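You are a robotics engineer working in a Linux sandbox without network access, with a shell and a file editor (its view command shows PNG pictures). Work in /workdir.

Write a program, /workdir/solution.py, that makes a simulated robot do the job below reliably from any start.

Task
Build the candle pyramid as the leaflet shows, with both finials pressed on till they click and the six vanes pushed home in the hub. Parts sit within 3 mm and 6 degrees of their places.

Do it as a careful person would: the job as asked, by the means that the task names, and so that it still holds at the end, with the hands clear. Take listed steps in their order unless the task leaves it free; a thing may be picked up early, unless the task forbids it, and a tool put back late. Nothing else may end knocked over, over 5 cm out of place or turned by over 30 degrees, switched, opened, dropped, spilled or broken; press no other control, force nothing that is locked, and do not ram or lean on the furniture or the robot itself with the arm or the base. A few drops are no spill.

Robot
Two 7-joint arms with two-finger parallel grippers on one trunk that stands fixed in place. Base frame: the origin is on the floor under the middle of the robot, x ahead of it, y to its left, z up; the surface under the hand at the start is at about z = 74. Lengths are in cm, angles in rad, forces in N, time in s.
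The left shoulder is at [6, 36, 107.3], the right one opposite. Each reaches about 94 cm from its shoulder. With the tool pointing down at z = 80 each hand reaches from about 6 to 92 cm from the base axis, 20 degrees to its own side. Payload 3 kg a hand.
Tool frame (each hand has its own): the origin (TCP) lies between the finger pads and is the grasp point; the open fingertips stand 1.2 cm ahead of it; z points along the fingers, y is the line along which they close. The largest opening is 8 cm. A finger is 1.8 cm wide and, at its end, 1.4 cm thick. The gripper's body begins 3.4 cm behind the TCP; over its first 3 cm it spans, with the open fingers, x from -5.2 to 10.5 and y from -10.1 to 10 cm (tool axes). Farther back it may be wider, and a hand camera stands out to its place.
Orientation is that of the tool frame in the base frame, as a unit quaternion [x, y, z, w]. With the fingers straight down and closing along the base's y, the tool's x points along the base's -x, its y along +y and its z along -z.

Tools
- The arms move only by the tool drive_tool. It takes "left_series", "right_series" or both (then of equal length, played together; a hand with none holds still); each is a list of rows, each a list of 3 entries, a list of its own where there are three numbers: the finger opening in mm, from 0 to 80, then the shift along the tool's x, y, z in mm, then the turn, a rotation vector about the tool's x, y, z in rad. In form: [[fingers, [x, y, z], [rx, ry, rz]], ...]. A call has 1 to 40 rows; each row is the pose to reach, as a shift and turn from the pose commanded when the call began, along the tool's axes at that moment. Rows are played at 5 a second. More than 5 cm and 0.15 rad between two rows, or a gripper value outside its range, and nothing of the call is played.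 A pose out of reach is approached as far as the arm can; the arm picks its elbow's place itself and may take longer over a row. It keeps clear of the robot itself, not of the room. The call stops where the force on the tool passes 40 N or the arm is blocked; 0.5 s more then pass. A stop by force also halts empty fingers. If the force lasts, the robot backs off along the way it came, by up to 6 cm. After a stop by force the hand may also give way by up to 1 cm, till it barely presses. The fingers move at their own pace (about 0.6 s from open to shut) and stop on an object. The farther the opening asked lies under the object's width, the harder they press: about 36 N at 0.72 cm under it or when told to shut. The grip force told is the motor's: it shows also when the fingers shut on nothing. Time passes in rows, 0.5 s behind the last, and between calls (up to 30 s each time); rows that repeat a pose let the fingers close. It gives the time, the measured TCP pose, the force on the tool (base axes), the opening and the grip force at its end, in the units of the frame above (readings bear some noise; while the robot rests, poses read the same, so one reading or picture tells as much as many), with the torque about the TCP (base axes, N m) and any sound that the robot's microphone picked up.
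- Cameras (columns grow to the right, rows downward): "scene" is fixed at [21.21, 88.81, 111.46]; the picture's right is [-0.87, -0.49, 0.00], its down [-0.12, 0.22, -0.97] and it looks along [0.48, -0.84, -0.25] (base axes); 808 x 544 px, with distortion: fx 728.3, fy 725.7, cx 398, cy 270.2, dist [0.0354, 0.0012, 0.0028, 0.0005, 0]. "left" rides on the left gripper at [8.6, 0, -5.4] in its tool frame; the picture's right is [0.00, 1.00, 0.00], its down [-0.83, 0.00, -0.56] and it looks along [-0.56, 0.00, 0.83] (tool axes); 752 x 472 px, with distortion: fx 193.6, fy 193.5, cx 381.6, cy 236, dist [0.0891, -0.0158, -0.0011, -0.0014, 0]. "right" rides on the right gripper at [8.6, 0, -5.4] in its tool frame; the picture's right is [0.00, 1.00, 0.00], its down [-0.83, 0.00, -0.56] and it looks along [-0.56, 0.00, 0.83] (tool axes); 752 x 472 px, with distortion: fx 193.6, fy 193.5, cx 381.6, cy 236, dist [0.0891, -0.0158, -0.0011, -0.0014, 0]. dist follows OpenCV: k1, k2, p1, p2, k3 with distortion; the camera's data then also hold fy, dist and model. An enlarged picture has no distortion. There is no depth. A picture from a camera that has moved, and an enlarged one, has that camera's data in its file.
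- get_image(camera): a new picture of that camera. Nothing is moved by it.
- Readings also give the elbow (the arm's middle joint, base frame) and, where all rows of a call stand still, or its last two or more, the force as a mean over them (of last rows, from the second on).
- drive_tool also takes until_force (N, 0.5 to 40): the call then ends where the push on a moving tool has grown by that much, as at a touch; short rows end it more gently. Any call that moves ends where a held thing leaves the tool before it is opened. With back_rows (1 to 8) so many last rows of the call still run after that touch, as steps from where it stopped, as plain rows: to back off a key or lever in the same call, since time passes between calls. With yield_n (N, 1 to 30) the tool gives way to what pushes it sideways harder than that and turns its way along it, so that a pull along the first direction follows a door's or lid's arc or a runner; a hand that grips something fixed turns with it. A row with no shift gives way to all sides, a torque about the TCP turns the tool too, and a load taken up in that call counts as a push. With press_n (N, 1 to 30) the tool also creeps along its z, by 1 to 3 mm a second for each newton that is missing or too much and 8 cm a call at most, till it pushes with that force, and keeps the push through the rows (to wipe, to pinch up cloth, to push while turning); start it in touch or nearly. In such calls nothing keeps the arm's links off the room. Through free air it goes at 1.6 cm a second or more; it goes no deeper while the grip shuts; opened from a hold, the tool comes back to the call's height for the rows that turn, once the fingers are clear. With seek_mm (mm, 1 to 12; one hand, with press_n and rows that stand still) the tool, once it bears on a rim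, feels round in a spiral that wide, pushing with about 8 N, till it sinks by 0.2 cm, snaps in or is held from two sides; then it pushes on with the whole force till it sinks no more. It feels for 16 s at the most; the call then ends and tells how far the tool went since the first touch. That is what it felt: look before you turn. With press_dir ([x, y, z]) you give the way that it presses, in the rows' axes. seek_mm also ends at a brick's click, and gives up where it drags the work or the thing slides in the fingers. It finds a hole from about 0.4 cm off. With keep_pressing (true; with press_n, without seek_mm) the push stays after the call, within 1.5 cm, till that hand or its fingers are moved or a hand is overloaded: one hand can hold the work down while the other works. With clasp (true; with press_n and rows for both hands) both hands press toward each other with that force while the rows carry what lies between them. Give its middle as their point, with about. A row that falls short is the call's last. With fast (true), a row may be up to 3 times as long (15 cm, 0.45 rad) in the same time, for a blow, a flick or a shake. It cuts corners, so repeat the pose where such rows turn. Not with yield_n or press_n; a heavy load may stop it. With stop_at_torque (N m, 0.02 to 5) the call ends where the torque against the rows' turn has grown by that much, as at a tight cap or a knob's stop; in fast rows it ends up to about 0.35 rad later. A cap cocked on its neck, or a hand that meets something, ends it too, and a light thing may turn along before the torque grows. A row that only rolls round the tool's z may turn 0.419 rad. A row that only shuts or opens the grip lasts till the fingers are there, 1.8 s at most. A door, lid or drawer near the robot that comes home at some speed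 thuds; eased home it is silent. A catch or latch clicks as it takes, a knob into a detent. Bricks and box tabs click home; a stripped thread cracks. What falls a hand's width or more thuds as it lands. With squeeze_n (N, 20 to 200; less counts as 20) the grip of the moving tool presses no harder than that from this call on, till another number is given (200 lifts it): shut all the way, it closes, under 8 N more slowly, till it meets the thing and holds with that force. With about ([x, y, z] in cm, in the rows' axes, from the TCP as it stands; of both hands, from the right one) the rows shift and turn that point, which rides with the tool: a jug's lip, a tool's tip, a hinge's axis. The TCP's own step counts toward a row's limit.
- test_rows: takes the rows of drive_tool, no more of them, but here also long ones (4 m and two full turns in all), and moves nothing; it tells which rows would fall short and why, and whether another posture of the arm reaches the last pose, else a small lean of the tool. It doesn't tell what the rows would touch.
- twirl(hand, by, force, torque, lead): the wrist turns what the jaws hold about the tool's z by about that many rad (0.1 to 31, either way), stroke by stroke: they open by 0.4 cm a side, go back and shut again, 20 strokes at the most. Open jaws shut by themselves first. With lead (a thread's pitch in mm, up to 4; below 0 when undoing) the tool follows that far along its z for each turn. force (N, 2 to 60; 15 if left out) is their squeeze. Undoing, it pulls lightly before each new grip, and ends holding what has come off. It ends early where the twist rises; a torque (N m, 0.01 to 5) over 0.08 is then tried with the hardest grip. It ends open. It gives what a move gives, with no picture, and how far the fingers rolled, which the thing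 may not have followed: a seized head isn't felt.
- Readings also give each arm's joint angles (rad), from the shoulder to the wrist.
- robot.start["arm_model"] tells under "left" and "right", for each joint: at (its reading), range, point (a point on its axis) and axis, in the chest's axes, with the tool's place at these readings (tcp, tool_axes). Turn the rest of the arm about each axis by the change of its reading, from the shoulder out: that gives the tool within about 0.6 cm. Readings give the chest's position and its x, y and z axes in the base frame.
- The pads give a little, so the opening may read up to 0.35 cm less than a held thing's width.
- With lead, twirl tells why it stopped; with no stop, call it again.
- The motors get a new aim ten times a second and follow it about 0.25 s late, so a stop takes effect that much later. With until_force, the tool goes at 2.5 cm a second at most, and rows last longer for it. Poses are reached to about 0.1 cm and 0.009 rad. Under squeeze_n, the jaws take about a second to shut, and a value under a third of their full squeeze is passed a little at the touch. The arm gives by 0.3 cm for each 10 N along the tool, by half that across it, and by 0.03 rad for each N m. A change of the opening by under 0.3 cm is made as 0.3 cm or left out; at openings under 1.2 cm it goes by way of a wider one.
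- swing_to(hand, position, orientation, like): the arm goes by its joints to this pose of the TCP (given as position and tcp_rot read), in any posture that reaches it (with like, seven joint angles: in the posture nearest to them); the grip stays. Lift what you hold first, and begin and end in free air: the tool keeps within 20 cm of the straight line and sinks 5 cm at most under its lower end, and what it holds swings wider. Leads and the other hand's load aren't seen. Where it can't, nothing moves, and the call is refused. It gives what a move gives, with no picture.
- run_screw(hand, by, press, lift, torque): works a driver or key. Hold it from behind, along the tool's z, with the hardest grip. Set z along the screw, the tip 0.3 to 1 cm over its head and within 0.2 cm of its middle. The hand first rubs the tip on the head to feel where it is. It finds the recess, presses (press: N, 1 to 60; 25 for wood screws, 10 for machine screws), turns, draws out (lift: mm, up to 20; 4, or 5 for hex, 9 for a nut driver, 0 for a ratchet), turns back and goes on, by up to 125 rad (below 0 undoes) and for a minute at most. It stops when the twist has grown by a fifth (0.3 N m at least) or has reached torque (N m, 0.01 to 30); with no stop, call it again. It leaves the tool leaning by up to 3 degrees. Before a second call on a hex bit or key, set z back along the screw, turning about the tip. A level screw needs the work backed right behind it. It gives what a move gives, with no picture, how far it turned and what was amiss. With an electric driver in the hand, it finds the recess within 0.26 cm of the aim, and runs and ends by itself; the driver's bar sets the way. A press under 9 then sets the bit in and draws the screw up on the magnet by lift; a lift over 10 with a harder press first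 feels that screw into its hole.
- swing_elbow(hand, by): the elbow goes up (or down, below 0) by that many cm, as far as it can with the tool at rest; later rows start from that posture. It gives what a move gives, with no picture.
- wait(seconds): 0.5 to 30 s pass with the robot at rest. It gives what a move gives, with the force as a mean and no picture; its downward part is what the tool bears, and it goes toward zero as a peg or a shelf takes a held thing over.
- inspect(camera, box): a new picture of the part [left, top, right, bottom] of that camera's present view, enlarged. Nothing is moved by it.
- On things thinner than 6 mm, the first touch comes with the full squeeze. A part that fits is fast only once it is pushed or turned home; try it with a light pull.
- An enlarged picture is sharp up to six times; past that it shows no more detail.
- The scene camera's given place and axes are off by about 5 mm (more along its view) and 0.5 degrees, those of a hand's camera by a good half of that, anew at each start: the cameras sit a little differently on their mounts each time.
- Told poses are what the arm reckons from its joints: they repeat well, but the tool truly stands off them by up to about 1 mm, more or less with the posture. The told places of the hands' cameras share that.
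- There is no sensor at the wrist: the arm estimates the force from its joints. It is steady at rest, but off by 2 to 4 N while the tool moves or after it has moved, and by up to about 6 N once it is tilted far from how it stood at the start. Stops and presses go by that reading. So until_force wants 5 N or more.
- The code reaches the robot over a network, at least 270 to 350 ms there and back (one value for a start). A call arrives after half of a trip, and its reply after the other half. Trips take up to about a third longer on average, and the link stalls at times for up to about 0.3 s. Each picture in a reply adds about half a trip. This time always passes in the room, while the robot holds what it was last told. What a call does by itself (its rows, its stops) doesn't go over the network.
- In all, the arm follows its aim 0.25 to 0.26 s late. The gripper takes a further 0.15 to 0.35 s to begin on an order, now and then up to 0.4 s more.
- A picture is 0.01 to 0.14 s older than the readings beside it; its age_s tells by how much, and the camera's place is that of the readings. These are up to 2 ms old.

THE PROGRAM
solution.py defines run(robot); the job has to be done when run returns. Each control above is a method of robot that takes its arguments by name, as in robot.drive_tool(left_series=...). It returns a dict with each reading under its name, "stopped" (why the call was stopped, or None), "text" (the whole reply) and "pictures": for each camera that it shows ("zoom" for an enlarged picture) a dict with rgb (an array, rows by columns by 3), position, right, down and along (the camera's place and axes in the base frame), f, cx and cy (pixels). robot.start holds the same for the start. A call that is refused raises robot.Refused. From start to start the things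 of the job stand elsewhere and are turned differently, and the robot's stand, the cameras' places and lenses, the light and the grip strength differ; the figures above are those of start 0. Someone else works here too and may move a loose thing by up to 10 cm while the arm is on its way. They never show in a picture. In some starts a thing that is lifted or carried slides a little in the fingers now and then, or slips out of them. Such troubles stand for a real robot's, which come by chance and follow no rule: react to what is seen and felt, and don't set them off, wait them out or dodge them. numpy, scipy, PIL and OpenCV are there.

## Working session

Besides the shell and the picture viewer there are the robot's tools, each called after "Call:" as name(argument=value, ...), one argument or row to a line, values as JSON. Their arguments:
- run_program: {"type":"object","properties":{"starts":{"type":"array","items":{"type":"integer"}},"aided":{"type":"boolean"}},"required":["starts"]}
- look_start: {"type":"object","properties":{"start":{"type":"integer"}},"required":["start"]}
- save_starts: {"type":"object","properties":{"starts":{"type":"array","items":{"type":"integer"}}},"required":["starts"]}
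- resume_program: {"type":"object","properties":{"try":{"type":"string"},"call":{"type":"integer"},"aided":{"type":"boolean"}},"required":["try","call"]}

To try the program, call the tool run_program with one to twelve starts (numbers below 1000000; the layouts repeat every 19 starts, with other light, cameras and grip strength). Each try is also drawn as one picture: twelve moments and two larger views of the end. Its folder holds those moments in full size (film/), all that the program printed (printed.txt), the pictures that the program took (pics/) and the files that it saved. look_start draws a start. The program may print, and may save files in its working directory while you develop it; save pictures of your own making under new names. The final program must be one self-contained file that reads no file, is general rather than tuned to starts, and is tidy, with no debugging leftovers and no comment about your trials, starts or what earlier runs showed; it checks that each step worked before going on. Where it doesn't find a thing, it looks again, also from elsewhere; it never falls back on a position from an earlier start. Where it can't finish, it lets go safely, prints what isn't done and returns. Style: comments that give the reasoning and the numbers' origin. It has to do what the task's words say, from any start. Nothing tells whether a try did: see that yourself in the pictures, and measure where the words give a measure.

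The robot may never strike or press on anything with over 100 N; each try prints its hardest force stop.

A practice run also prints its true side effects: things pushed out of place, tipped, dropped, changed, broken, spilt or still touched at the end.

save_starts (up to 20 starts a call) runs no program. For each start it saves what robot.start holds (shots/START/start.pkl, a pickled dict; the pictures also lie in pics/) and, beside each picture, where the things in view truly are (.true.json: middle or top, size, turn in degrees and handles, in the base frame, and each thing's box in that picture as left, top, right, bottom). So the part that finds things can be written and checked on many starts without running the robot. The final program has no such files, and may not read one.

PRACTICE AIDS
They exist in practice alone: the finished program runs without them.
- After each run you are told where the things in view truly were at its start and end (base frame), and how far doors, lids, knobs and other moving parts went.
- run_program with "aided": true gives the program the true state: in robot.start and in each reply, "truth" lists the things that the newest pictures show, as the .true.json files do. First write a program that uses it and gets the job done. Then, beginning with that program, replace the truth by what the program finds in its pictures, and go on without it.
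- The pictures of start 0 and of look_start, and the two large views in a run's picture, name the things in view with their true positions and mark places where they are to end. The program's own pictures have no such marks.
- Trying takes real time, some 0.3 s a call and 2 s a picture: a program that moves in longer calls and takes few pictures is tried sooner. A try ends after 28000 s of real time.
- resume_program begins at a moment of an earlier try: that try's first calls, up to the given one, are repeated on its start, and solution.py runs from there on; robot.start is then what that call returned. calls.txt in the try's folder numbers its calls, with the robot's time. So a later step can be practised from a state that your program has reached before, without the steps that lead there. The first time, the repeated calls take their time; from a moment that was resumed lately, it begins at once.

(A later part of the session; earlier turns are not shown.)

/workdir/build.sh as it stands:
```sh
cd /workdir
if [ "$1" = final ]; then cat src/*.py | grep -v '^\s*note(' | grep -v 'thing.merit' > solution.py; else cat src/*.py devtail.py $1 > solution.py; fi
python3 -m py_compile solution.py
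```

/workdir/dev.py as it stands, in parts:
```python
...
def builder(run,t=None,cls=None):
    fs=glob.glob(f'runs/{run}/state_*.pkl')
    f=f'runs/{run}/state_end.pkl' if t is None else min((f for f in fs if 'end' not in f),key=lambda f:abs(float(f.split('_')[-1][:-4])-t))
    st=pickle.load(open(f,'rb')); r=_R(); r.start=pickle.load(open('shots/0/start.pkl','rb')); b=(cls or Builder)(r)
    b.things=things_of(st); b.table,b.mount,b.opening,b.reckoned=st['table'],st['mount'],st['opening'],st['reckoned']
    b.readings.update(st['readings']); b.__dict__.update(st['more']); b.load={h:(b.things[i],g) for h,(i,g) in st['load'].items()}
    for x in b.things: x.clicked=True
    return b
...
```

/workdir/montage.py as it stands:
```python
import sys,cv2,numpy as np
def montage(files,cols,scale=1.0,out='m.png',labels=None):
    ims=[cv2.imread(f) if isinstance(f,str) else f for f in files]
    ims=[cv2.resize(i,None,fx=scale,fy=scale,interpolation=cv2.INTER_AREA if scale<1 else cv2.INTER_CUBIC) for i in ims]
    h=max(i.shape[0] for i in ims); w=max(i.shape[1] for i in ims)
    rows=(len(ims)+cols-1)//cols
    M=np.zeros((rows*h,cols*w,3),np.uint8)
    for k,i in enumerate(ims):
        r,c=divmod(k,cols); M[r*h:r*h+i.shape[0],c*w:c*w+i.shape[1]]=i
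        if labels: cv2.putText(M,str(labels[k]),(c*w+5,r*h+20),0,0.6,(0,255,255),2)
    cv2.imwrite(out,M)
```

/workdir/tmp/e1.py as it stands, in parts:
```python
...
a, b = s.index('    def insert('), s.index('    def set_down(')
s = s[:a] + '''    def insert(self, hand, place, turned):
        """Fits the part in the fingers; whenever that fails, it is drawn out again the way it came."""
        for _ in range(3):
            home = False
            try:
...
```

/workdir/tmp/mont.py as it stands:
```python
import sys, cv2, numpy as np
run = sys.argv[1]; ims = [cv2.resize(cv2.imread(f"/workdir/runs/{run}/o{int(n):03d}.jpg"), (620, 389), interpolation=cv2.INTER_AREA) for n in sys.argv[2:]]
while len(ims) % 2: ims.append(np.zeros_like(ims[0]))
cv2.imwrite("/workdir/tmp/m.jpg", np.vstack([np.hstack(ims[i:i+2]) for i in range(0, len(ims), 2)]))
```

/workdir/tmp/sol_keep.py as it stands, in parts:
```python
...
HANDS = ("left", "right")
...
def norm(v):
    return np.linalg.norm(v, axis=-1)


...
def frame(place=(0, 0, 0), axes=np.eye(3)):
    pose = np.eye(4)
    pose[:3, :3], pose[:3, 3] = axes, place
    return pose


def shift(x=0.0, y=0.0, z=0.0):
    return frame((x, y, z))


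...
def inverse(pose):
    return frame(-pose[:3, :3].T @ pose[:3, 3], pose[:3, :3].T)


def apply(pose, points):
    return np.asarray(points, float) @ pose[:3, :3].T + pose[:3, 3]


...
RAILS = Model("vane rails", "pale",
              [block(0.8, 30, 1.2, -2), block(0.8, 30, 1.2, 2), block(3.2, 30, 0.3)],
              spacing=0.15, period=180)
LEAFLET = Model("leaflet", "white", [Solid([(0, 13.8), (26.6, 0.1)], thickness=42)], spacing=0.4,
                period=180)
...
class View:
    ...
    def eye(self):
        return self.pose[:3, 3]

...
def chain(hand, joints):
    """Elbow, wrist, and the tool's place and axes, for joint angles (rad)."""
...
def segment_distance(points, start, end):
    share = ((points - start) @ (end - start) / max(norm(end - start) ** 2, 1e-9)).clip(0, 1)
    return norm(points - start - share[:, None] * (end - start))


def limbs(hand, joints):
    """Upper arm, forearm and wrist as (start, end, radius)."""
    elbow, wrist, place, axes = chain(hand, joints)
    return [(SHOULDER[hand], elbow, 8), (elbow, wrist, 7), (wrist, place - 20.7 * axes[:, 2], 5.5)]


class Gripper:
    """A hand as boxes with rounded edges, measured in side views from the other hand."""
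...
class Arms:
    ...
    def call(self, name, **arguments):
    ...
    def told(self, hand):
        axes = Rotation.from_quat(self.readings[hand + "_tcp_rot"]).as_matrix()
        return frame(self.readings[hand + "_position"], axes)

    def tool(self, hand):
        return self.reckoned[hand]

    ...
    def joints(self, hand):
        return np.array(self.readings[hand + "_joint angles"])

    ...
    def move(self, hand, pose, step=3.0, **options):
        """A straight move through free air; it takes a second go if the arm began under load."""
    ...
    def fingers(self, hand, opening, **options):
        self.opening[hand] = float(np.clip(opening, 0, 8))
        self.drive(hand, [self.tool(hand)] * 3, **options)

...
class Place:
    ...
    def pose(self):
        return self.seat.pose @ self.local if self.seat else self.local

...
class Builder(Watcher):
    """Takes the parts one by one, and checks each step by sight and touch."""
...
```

Call:
run_program(
  starts=[1],
  aided=true,
)

```text
start 1: the program ran to its end; ended at 121 s after 34 calls; force stops 0; side effects: none; picture: runs/027_start1/film.png
truly, at the start (base frame, cm): candle pyramid base middle [79.4, 6.4, 75.9], turned -9.0 degrees; pyramid turntable middle [75.3, 49.6, 82.3], turned -24.0 degrees; little green tree middle [60.4, 13.9, 76.8], turned 136.0 degrees; little green tree middle [77.7, 40.0, 76.8], turned -60.0 degrees; little green tree middle [64.2, 46.9, 76.8], turned 73.0 degrees; red candle middle [66.4, 38.0, 77.7], turned -90.0 degrees; red candle middle [66.4, 33.0, 77.7], turned -90.0 degrees; red candle middle [66.4, 28.0, 77.7], turned -90.0 degrees; red candle middle [66.4, 23.0, 77.7], turned -90.0 degrees; pale pyramid post middle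 [83.5, 35.0, 82.5], turned -90.0 degrees; pale pyramid post middle [83.5, 40.0, 82.5], turned -90.0 degrees; pyramid crossbar middle [81.6, -36.8, 74.7], turned -100.0 degrees; fan hub middle [77.6, -14.6, 75.2], turned -87.0 degrees; fan vane middle [68.3, -13.0, 75.4], turned 0.0 degrees; fan vane middle [68.3, -18.0, 75.4], turned 0.0 degrees; fan vane middle [68.3, -23.0, 75.4], turned 0.0 degrees
truly, at the end (base frame, cm): candle pyramid base middle [79.4, 6.4, 75.9], turned -9.0 degrees; pyramid turntable middle [75.3, 49.6, 82.3], turned -24.0 degrees; little green tree middle [60.4, 13.9, 76.8], turned 136.0 degrees; little green tree middle [77.7, 40.0, 76.8], turned -60.0 degrees; little green tree middle [64.2, 46.9, 76.8], turned 73.0 degrees; red candle middle [66.4, 38.0, 77.7], turned -90.0 degrees; red candle middle [66.4, 33.0, 77.7], turned -90.0 degrees; red candle middle [66.4, 28.0, 77.7], turned -90.0 degrees; red candle middle [66.4, 23.0, 77.7], turned -90.0 degrees; pale pyramid post middle [83.5, 35.0, 82.5], turned -90.0 degrees; pale pyramid post middle [83.5, 40.0, 82.5], turned -90.0 degrees; pyramid crossbar middle [81.6, -36.8, 74.7], turned -100.0 degrees; fan hub middle [77.6, -14.6, 75.2], turned -87.0 degrees; fan vane middle [68.3, -13.0, 75.4], turned 0.0 degrees; fan vane middle [68.3, -18.0, 75.4], turned 0.0 degrees; fan vane middle [68.3, -23.0, 75.4], turned 0.0 degrees
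up 0.3
z 102 107 extra t -0.1 err [-0.07 -0.03  0.09  0.   -0.03 -0.01  0.03]
z 102 102 extra t 0.1 err [-0.05 -0.01  0.06  0.01 -0.02 -0.01  0.02]
up 0.15
z 92 102 extra t 0.0 err [-0.05 -0.04  0.06  0.01 -0.03 -0.01  0.03]
z 92 94 extra t 0.0 err [-0.06 -0.02  0.07  0.   -0.03 -0.    0.03]
up 0.07
z 87 100 extra t 0.0 err [-0.05 -0.03  0.07 -0.   -0.03 -0.01  0.03]
z 87 90 extra t 0.0 err [ 0. -0. -0.  0. -0. -0. -0.]
up 0
z 82 97 extra t -0.1 err [ 0.04  0.05 -0.06 -0.01  0.04  0.02 -0.04]
z 82 86 extra t 0.1 err [-0.02 -0.01  0.03  0.   -0.02 -0.    0.01]
```

```bash
cd /workdir && export OMP_NUM_THREADS=1 && head -4 runs/026_start14/printed.txt | cut -c1-150; python3 - <<'EOF'
exec(open('/workdir/dev.py').read())
hand='right'
q0=np.array([0.182,0.874,0.195,1.367,0.019,1.41,-2.8]); q2=np.array([1.7, 0.6, -1.05, 1.82, 0.3, 1.64, 1.69])
for run,t in(('023_start14',940),('020_start1',940)):
  b=builder(run,t); print(run,b.table.tolist(),[x.pose[:3,3].round(1) for x in b.things if x.model is LEAFLET])
  for m in (LEAFLET,RAILS):
    P=np.vstack([t.skin for t in b.things if t.model is m]); o=[]
    for q in np.linspace(q0,q2,11):
        T=frame(*chain(hand,q)[2:]); G=Gripper(T,2.7)
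        loc=apply(inverse(T),P); out=abs(loc[:,None]-G.centres)-G.halves; d=norm(out.clip(0))+out.max(-1).clip(None,0)-G.radii
        o.append('%.1f/%.1f'%(d.min(),min(segment_distance(P,s,e).min()-r for s,e,r in limbs(hand,q))))
    print(m.name,*o)
EOF
grep -h -B3 -A1 REFUSED runs/02[03]_*/dev.txt | grep -E "plan|REFUSED" | cut -c1-60 | sed 's/  */ /g' | awk '/REFUSED/{n++} END{print n}'; for r in runs/02[03]_*; do awk -v r=${r#runs/} '/ plan /{p=$3" "$4" "$5" "$6; st="before grasp"} / gap /{st="carrying"} / (down|short) /{st="after"} /REFUSED/{printf "%s %s %s; ", r, p, st}' $r/dev.txt; done | sed 's/_start/_/g' | fold -w 220
```

```text
pieces [([43.3, -11.2, 75.9], -20.0)]
dq [-1.6  -0.16  1.41 -0.11 -0.2  -0.53  0.01] t 3.6 err [ 0.01  0.   -0.01 -0.   -0.    0.   -0.  ] ['stops so far: 1, the hardest at 42 N']
dq [-0.01 -0.    0.01  0.    0.   -0.   -0.5 ] t 1.7 err [-0.04  0.    0.04  0.   -0.01  0.    0.01] ['stops so far: 1, the hardest at 42 N']
dq [ 0.04 -0.   -0.04 -0.    0.01  0.    0.49] t 1.7 err [ 0.02 -0.   -0.02 -0.    0.    0.   -0.01] ['stops so far: 1, the hardest at 42 N']
023_start14 [[29.5, -57.0], [108.5, 64.0]] [array([102.4, -21.4,  74. ])]
leaflet 13.9/18.8 16.9/20.7 19.3/22.8 20.8/25.2 23.4/27.9 26.9/30.9 32.5/34.2 37.7/37.7 39.6/41.4 40.0/45.1 42.3/48.8
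vane rails 5.8/21.0 4.9/19.6 4.9/19.5 6.3/20.5 7.8/22.4 10.6/24.7 15.3/27.3 19.1/30.3 22.4/33.4 24.1/36.7 25.6/39.9
020_start1 [[34.5, -57.0], [113.5, 63.5]] [array([107.8, -29.3,  74. ])]
leaflet 18.6/23.5 21.8/25.3 24.4/27.5 25.6/30.3 28.7/33.4 31.8/36.7 37.2/40.3 42.6/43.9 45.6/47.7 46.2/51.4 47.8/55.0
vane rails 6.2/19.8 6.2/19.0 7.5/19.3 6.3/20.6 8.0/22.5 11.2/25.0 17.2/28.0 21.5/31.3 24.9/34.8 26.5/38.3 28.0/41.7
41
020_0 tree [88.6 4. 76.8] carrying; 020_2 vane [ 53.4 -23. after; 020_2 vane [ 53.3 -33. carrying; 020_2 vane [ 53.3 -38. carrying; 020_2 vane [ 53.3 -38. carrying; 020_3 vane [ 58.3 -28. carrying; 020_3 vane [ 58.3 -28.
 carrying; 020_4 vane [ 68.2 -23. carrying; 020_4 vane [ 68.2 -28. carrying; 020_5 vane [ 53.3 -33. carrying; 020_5 vane [ 53.2 -13. carrying; 020_6 vane [ 58.3 -13. carrying; 020_7 vane [ 68.2 -28. carrying; 020_7 vane 
[ 68.2 -33.1 carrying; 020_7 vane [ 68.2 -38.1 carrying; 020_7 vane [ 68.2 -38.1 carrying; 020_9 vane [ 58.4 -13. carrying; 020_9 vane [ 58.4 -18. carrying; 023_11 finial [87. -7.6 75.1] carrying; 023_11 vane [ 63.4 -18.
1 carrying; 023_11 vane [ 63.4 -38.1 carrying; 023_13 vane [ 53.4 -23. carrying; 023_13 vane [ 53.4 -37.9 carrying; 023_13 vane [ 53.4 -42.9 carrying; 023_14 vane [ 63.3 -13. carrying; 023_14 vane [ 63.2 -17.9 carrying; 
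023_15 vane [ 53.3 -13. carrying; 023_15 vane [ 53.3 -33. carrying; 023_16 vane [ 53.2 -13. carrying; 023_16 vane [ 53.2 -18. carrying; 023_16 vane [ 53.2 -23. carrying; 023_17 vane [ 58.3 -13.1 carrying; 023_17 vane [ 5
8.3 -18.1 carrying; 023_17 vane [ 58.2 -23.1 carrying; 023_17 vane [ 58.2 -23.1 carrying; 023_17 vane [ 58.2 -38.7 carrying; 023_18 vane [ 53.4 -18.3 carrying; 023_18 vane [ 53.4 -23.3 carrying; 023_18 vane [ 53.4 -28.3 
carrying; 023_19 vane [ 63.6 -17. carrying; 023_19 vane [ 63.7 -42.5 carrying; 
```

```bash
cd /workdir && export OMP_NUM_THREADS=1 && cat > tmp/x.py <<'EOF'

def run(robot):
    b = Builder(robot); hand = "right"; last = [None]
    def show():
        r = robot.get_image(camera="scene"); s = [(t["centre"], t["yaw"]) for t in r["truth"] if "base" in t["name"]]
        if s != last[0]: print("   base", s); last[0] = s
        b.call("wait", seconds=0.5)
    b.reckoned = {h: b.told(h) for h in HANDS}; b.opening[hand] = 0
    def go(q, tag=None):
        q = np.array(q); q0 = b.joints(hand); t0 = b.readings["time"]; p, a = chain(hand, q)[2:]
        try:
            r = b.call("swing_to", hand=hand, position=p.tolist(), like=q.tolist(), orientation=Rotation.from_matrix(a).as_quat().tolist())
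            if tag: print(tag, chain(hand, q0)[2].round(), p.round(), "extra t %.1f" % (r["time"] - t0 - 0.85 - abs(q - q0).max() / 0.72)); show()
        except robot.Refused as e:
            print(tag, chain(hand, q0)[2].round(), p.round(), "REFUSED"); b.call("wait", seconds=0.5)
    q0 = b.joints(hand); q2 = np.array([1.7, 0.6, -1.05, 1.82, 0.3, 1.64, 1.69]); e = np.eye(7)
    def trial(tag, a, c):
        go(b.joints(hand) - (b.joints(hand)[1] - 0.3) * e[1]); go(a - (a[1] - 0.3) * e[1]); go(a); go(c, tag)
    show()
    trial("up .15", q0 - .15 * e[1], q2 - .15 * e[1])
    trial("up .07", q0 - .07 * e[1], q2 - .07 * e[1])
    trial("aside", q0 - .3 * e[0], q2 - .55 * e[0])
    trial("roll only", q0, q0 + 4.4 * e[6])
    trial("same", q0, q2)
    go(b.joints(hand) - (b.joints(hand)[1] - 0.3) * e[1]); go(q0 - 0.5 * e[1]); go(q0); b.move(hand, shift(z=-6.3) @ b.tool(hand), 1); b.fingers(hand, 3.4); b.move(hand, shift(z=6.3) @ b.tool(hand))
    b.fingers(hand, 2.7)
    go(q2, "empty")
EOF
cat tmp/res.py tmp/x.py > tmp/x2.py && bash build.sh tmp/x2.py
```

```text
(no output)
```

Call:
resume_program(
  try="023_start14",
  call=456,
  aided=true,
)

```text
start 14: the program ran to its end; ended at 1043 s after 39 calls; force stops 0; side effects: none; picture: runs/028_start14/film.png
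truly, at the start (base frame, cm): candle pyramid base middle [69.4, 9.4, 75.9], turned -94.0 degrees; pyramid turntable middle [87.6, 36.7, 82.3], turned 113.0 degrees; little green tree middle [53.8, 8.7, 76.8], turned 98.0 degrees; little green tree middle [85.1, 6.1, 76.8], turned 92.0 degrees; little green tree middle [55.7, 16.4, 76.8], turned 155.0 degrees; red candle middle [61.4, 38.0, 77.7], turned -90.0 degrees; red candle middle [61.4, 33.0, 77.7], turned -90.0 degrees; red candle middle [61.4, 28.0, 77.7], turned -90.0 degrees; red candle middle [61.4, 23.0, 77.7], turned -90.0 degrees; pale pyramid post middle [78.5, 35.0, 82.5], turned -90.0 degrees; pale pyramid post middle [78.5, 40.0, 82.5], turned -90.0 degrees; pyramid crossbar middle [78.7, -41.8, 74.7], turned 0.0 degrees; fan hub middle [80.8, -18.9, 75.2], turned -97.0 degrees; fan vane middle [63.3, -13.0, 75.4], turned 0.0 degrees; fan vane middle [63.3, -18.0, 75.4], turned 0.0 degrees; fan vane middle [63.3, -23.0, 75.4], turned 0.0 degrees
truly, at the end (base frame, cm): candle pyramid base middle [43.3, -11.2, 75.9], turned -20.0 degrees; pyramid turntable middle [43.3, -11.2, 83.6], turned 101.0 degrees; little green tree middle [46.6, -10.5, 80.2], turned 9.0 degrees; little green tree middle [42.3, -14.3, 80.2], turned 142.0 degrees; little green tree middle [41.2, -8.7, 80.2], turned -54.0 degrees; red candle middle [40.8, -4.2, 79.3], turned -150.0 degrees; red candle middle [49.7, -7.5, 79.3], turned 69.0 degrees; red candle middle [45.9, -18.2, 79.3], turned 69.0 degrees; red candle middle [36.9, -14.9, 79.3], turned 9.0 degrees; pale pyramid post middle [36.8, -8.8, 82.2], turned 166.0 degrees; pale pyramid post middle [49.9, -13.6, 82.1], turned -161.0 degrees; pyramid crossbar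 middle [43.4, -11.2, 87.6], turned 160.0 degrees; fan hub middle [43.4, -11.2, 91.8], turned -19.0 degrees; fan vane middle [63.7, -13.1, 75.4], turned 0.0 degrees; fan vane middle [63.3, -18.0, 75.4], turned 0.0 degrees; fan vane middle [63.3, -23.0, 75.4], turned 0.0 degrees
   base [([43.3, -11.2, 75.9], -20.0)]
up .15 [ 67. -12.  92.] [ 42.  -0. 102.] extra t 0.2
up .07 [ 66. -13.  87.] [ 42.  -1. 100.] REFUSED
aside [ 69. -31.  82.] [ 55. -25.  97.] REFUSED
roll only [ 64. -13.  82.] [ 64. -13.  82.] extra t 0.2
same [ 64. -13.  82.] [42. -1. 97.] REFUSED
empty [ 64. -13.  82.] [42. -1. 97.] extra t -0.1
```

```bash
cd /workdir && show(){ awk -v a=$2 -v b=$3 '$1>=a && $1<=b' runs/$1/dev.txt | cut -c1-175 | sed 's/  */ /g'; echo; }; show 023_start14 612 640; grep -B6 -A6 "STOP" runs/023_start15/dev.txt | cut -c1-200 | sed 's/  */ /g' | head -24; echo; awk '/plan finial/{n++} /plan hub/{exit} n>=1' runs/023_start16/dev.txt | grep -v -E "gauge.*(tree|candle|post|cross|turnt)|miss|seat|FORCE" | cut -c1-150 | sed 's/  */ /g'
```

```text
612 seat #96 base 0.93 [0. 0. 0.02] [-0. 0.1 -0. ]
612 load #97 post 0.95 [-0.72 -0.03 1.16] [0.1 3.4 0. ]
612 miss [-0.03 0. 1.05] [-3. -1.8 -0.4]
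615 seat #98 base 0.93 [-0.01 -0. 0.02] [-0. 0. -0.]
615 load #99 post 0.93 [ 0.01 0. -0. ] [-0.2 -0.4 0. ]
615 miss [-0.04 -0.06 -0.04] [-0.2 0.2 0.1]
617 seat #100 base 0.96 [-0.02 -0. -0.01] [-0. 0. 0.]
617 load #101 post 0.93 [ 0. -0. -0.] [-0. -0. 0.]
617 miss [-0.02 0.15 0.07] [0.2 0.2 0.1]
619 seat #102 base 0.93 [ 0.01 -0.01 -0.03] [-0. -0. -0.]
619 load #103 post 0.93 [ 0. 0. -0.] [0. 0. 0.]
619 miss [-0.02 0.03 -0.02] [ 0.1 -0.3 0.1]
621 down -0.00 None [-0. 1. 0.] [-1. -1. 0.]
624 press 8 {} None [-1. 2. 8.] [-1. -1. -0.]
625 short 0.31
627 press 28 {} stopped in row 8 (left hand): the force on the tool passed its limit at 42 [-0. 0. 0.] [0. 0. 1.]
627 short -0.89
630 seat #104 base 0.95 [0.02 0.01 0.02] [0. 0. 0.]
630 gauge #105 post 0.91 [-0.02 0.04 0.09] [-0.2 -0.1 0. ]
630 plan post [78.6 39.9 82.5] 3.6 cpu156 left [-0. 0. 11.5] pitch -0 
640 look #106 post 0.85 [-0.02 0.04 -0.03] [ 0. -0. 0.]

180 look #12 finial 0.96 [ 0.02 0.04 -0. ] [-0. 0. 0.]
188 look #13 finial 0.97 [-0.03 -0. 0.01] [ 0. -0. 0.]
188 survey []
188 plan turntable [71.3 23.7 83.5] 1.8 cpu27 left [-0. 0. 14.5] pitch -0 
198 look #14 turntable 0.55 [-0.31 0.02 -0.15] [0.5 0.2 0.1]
200 FORCE drive_tool drive<move<close_on<take<carry None [ 1. 1. 21.] [0. 1. 0.]
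201 STOP drive_tool drive<move<close_on<take<carry stopped in row 1 (left hand): the force on the tool passed its limit at 44 [1. 0. 4.] [1. 1. 1.]
204 SETBACK the left hand fell short: stopped in row 1 (left hand): the force on the tool passed its limit at 44 N (the readings are from after the stop); the commanded pose is now the measured one
267 seat #15 base 0.98 [-0.03 0.01 -0. ] [ 0. 0. -0.1]
267 gauge #16 turntable 0.04 [-0.01 0. 0.23] [-0.4 0.2 0.6]
267 survey []
267 plan turntable [74.8 23.6 82.1] 3.6 cpu39 left [-0.11 -0.1 14.46] pitch 30 
279 look #17 turntable 0.85 [ 0. 0.25 -0.24] [ 0.1 -0.9 -0.4]
--
852 seat #133 post 0.84 [-0. 0. -0.02] [-0. -0.2 0. ]
852 load #134 finial 0.93 [-0.03 0. 0.02] [ 0.1 0.7 -0. ]
852 miss [-0.11 -0.02 0.09] [ 0.6 -1. -0.1]
854 seat #135 post 0.86 [0.02 0.02 0.01] [ 0. 0.1 -0. ]
854 load #136 finial 0.91 [-0. 0. 0.] [ 0.1 0.1 -0. ]
854 miss [ 0.01 -0. -0.07] [ 0. 0.2 -0.1]
857 STOP drive_tool drive<push_in<insert<bring<carry stopped in row 6 (right hand): the force on the tool changed by as much as [-0. -1. 0.] [ 1. -0. 4.]
857 down 0.11 stopped in row 6 (right hand): the force on the tool changed by as much as [-0. -1. 0.] [ 1. -0. 4.]
859 press 8 {} None [-0. -1. 0.] [ 0. -0. 9.]
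860 short 0.12

783 plan finial [ 62. -26.1 75. ] 5.7 cpu264 right [-0. 0. 1.7] pitch -0 
795 look #114 finial 0.96 [-0.01 -0.01 -0. ] [ 0.1 0.1 -0. ]
800 gap 1.63 1.75 39.00
801 load #115 finial 0.96 [-0.1 0. 0.01] [ 0.4 0.4 -0. ]
809 load #117 finial 0.99 [-0.05 -0. 0.02] [-0.2 0.3 0. ]
811 load #118 finial 0.98 [ 0. -0. 0.] [-0.1 -0. 0. ]
814 down 0.00 None [-0. -2. -1.] [ 2. -1. 3.]
816 press 8 {} None [-0. -2. -1.] [ 1. -1. 7.]
817 short 0.26
820 HEARD snap
820 press 28 {} None [-0. -2. -1.] [-1. -3. 26.] heard: snap
824 short -0.24
827 gauge #119 finial 0.96 [0.02 0.01 0.09] [-0. 0.3 0. ]
827 plan finial [ 67.2 -42.8 75. ] 7.2 cpu270 right [-0.01 0.08 1.69] pitch -15 
839 look #120 finial 0.99 [ 0.01 -0.03 0.02] [0.1 0.2 0. ]
845 gap 1.66 1.75 38.80
846 load #121 finial 0.86 [-0.02 0. 0.01] [-0.1 1.3 0. ]
858 load #123 finial 0.93 [ 0.02 0. -0.01] [ 0.3 0.1 -0.1]
860 load #125 finial 0.96 [-0.01 -0. 0.01] [-0. 0.1 0. ]
862 load #127 finial 0.95 [ 0. 0. -0.] [-0.1 0.2 0. ]
864 down 0.00 None [-1. -2. -0.] [-1. -3. 4.]
866 press 8 {} None [-1. -2. -0.] [-1. -3. 8.]
868 short 0.38
871 press 28 {} None [-1. -2. -0.] [-4. -5. 28.]
874 short -0.16
876 HEARD snap
877 gauge #129 finial 1.00 [ 0.01 -0.01 0.08] [ 0. -0. 0.]
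884 look #130 finial 0.98 [ 0. -0.08 -0.01] [ 0.3 -0.1 -0. ]
890 press 30 {} None [-1. -2. -1.] [-0. -2. 30.]
897 press 30 {} None [-1. -3. -1.] [ 1. -2. 30.]
904 press 30 {} None [-1. -2. -1.] [ 1. -2. 29.]
924 gauge #143 finial 0.92 [-0.01 -0.01 0.12] [ 0.2 -0.7 0. ]
924 gauge #144 finial 0.78 [-0. -0.02 0.1 ] [ 0.1 1.3 -0. ]
924 align turntable 2.29
```

```bash
cd /workdir && python3 tmp/mont.py 023_start15 14 17; grep -h " look #" runs/02[03]_*/dev.txt | awk '{print $4, $5}' | sort -k1,1 -k2,2n | awk '{n[$1]++; if (n[$1]<=9) s[$1]=s[$1]" "$2} END{for(k in s) print k, n[k], s[k]}'; python3 -c "
import json,glob
for f in glob.glob('shots/15/pics/*.true.json')[:3]:
    print([t for t in json.load(open(f))['things'] if 'turnt' in t['name']])"
```

```text
crossbar 25  0.12 0.24 0.49 0.49 0.50 0.50 0.56 0.79 0.84
finial 87  0.00 0.71 0.80 0.87 0.87 0.88 0.89 0.90 0.92
vane 93  0.15 0.22 0.43 0.83 0.87 0.96 0.96 0.97 0.97
base 35  0.10 0.14 0.67 0.83 0.85 0.87 0.88 0.89 0.89
turntable 30  0.25 0.55 0.77 0.78 0.78 0.81 0.82 0.83 0.84
hub 23  0.82 0.83 0.84 0.84 0.84 0.86 0.87 0.94 0.96
candle 141  0.69 0.72 0.74 0.78 0.79 0.83 0.84 0.85 0.85
tree 91  0.55 0.59 0.62 0.63 0.68 0.70 0.71 0.77 0.80
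post 46  0.36 0.62 0.63 0.70 0.72 0.73 0.75 0.75 0.76
[{'name': 'pyramid turntable', 'centre': [71.5, 23.8, 83.5], 'size': [10.0, 10.0, 16.7], 'yaw': 167.0, 'tilt': 3, 'foot_top_z': [74.9, 92.2], 'box': [248, 195, 276, 241]}]
[{'name': 'pyramid turntable', 'centre': [71.5, 23.8, 83.5], 'size': [10.0, 10.0, 16.7], 'yaw': 167.0, 'tilt': 3, 'foot_top_z': [74.9, 92.2], 'box': [609, 224, 734, 301]}]
[{'name': 'pyramid turntable', 'centre': [71.5, 23.8, 83.5], 'size': [10.0, 10.0, 16.7], 'yaw': 167.0, 'tilt': 3, 'foot_top_z': [74.9, 92.2], 'box': [405, 224, 453, 301]}]
```

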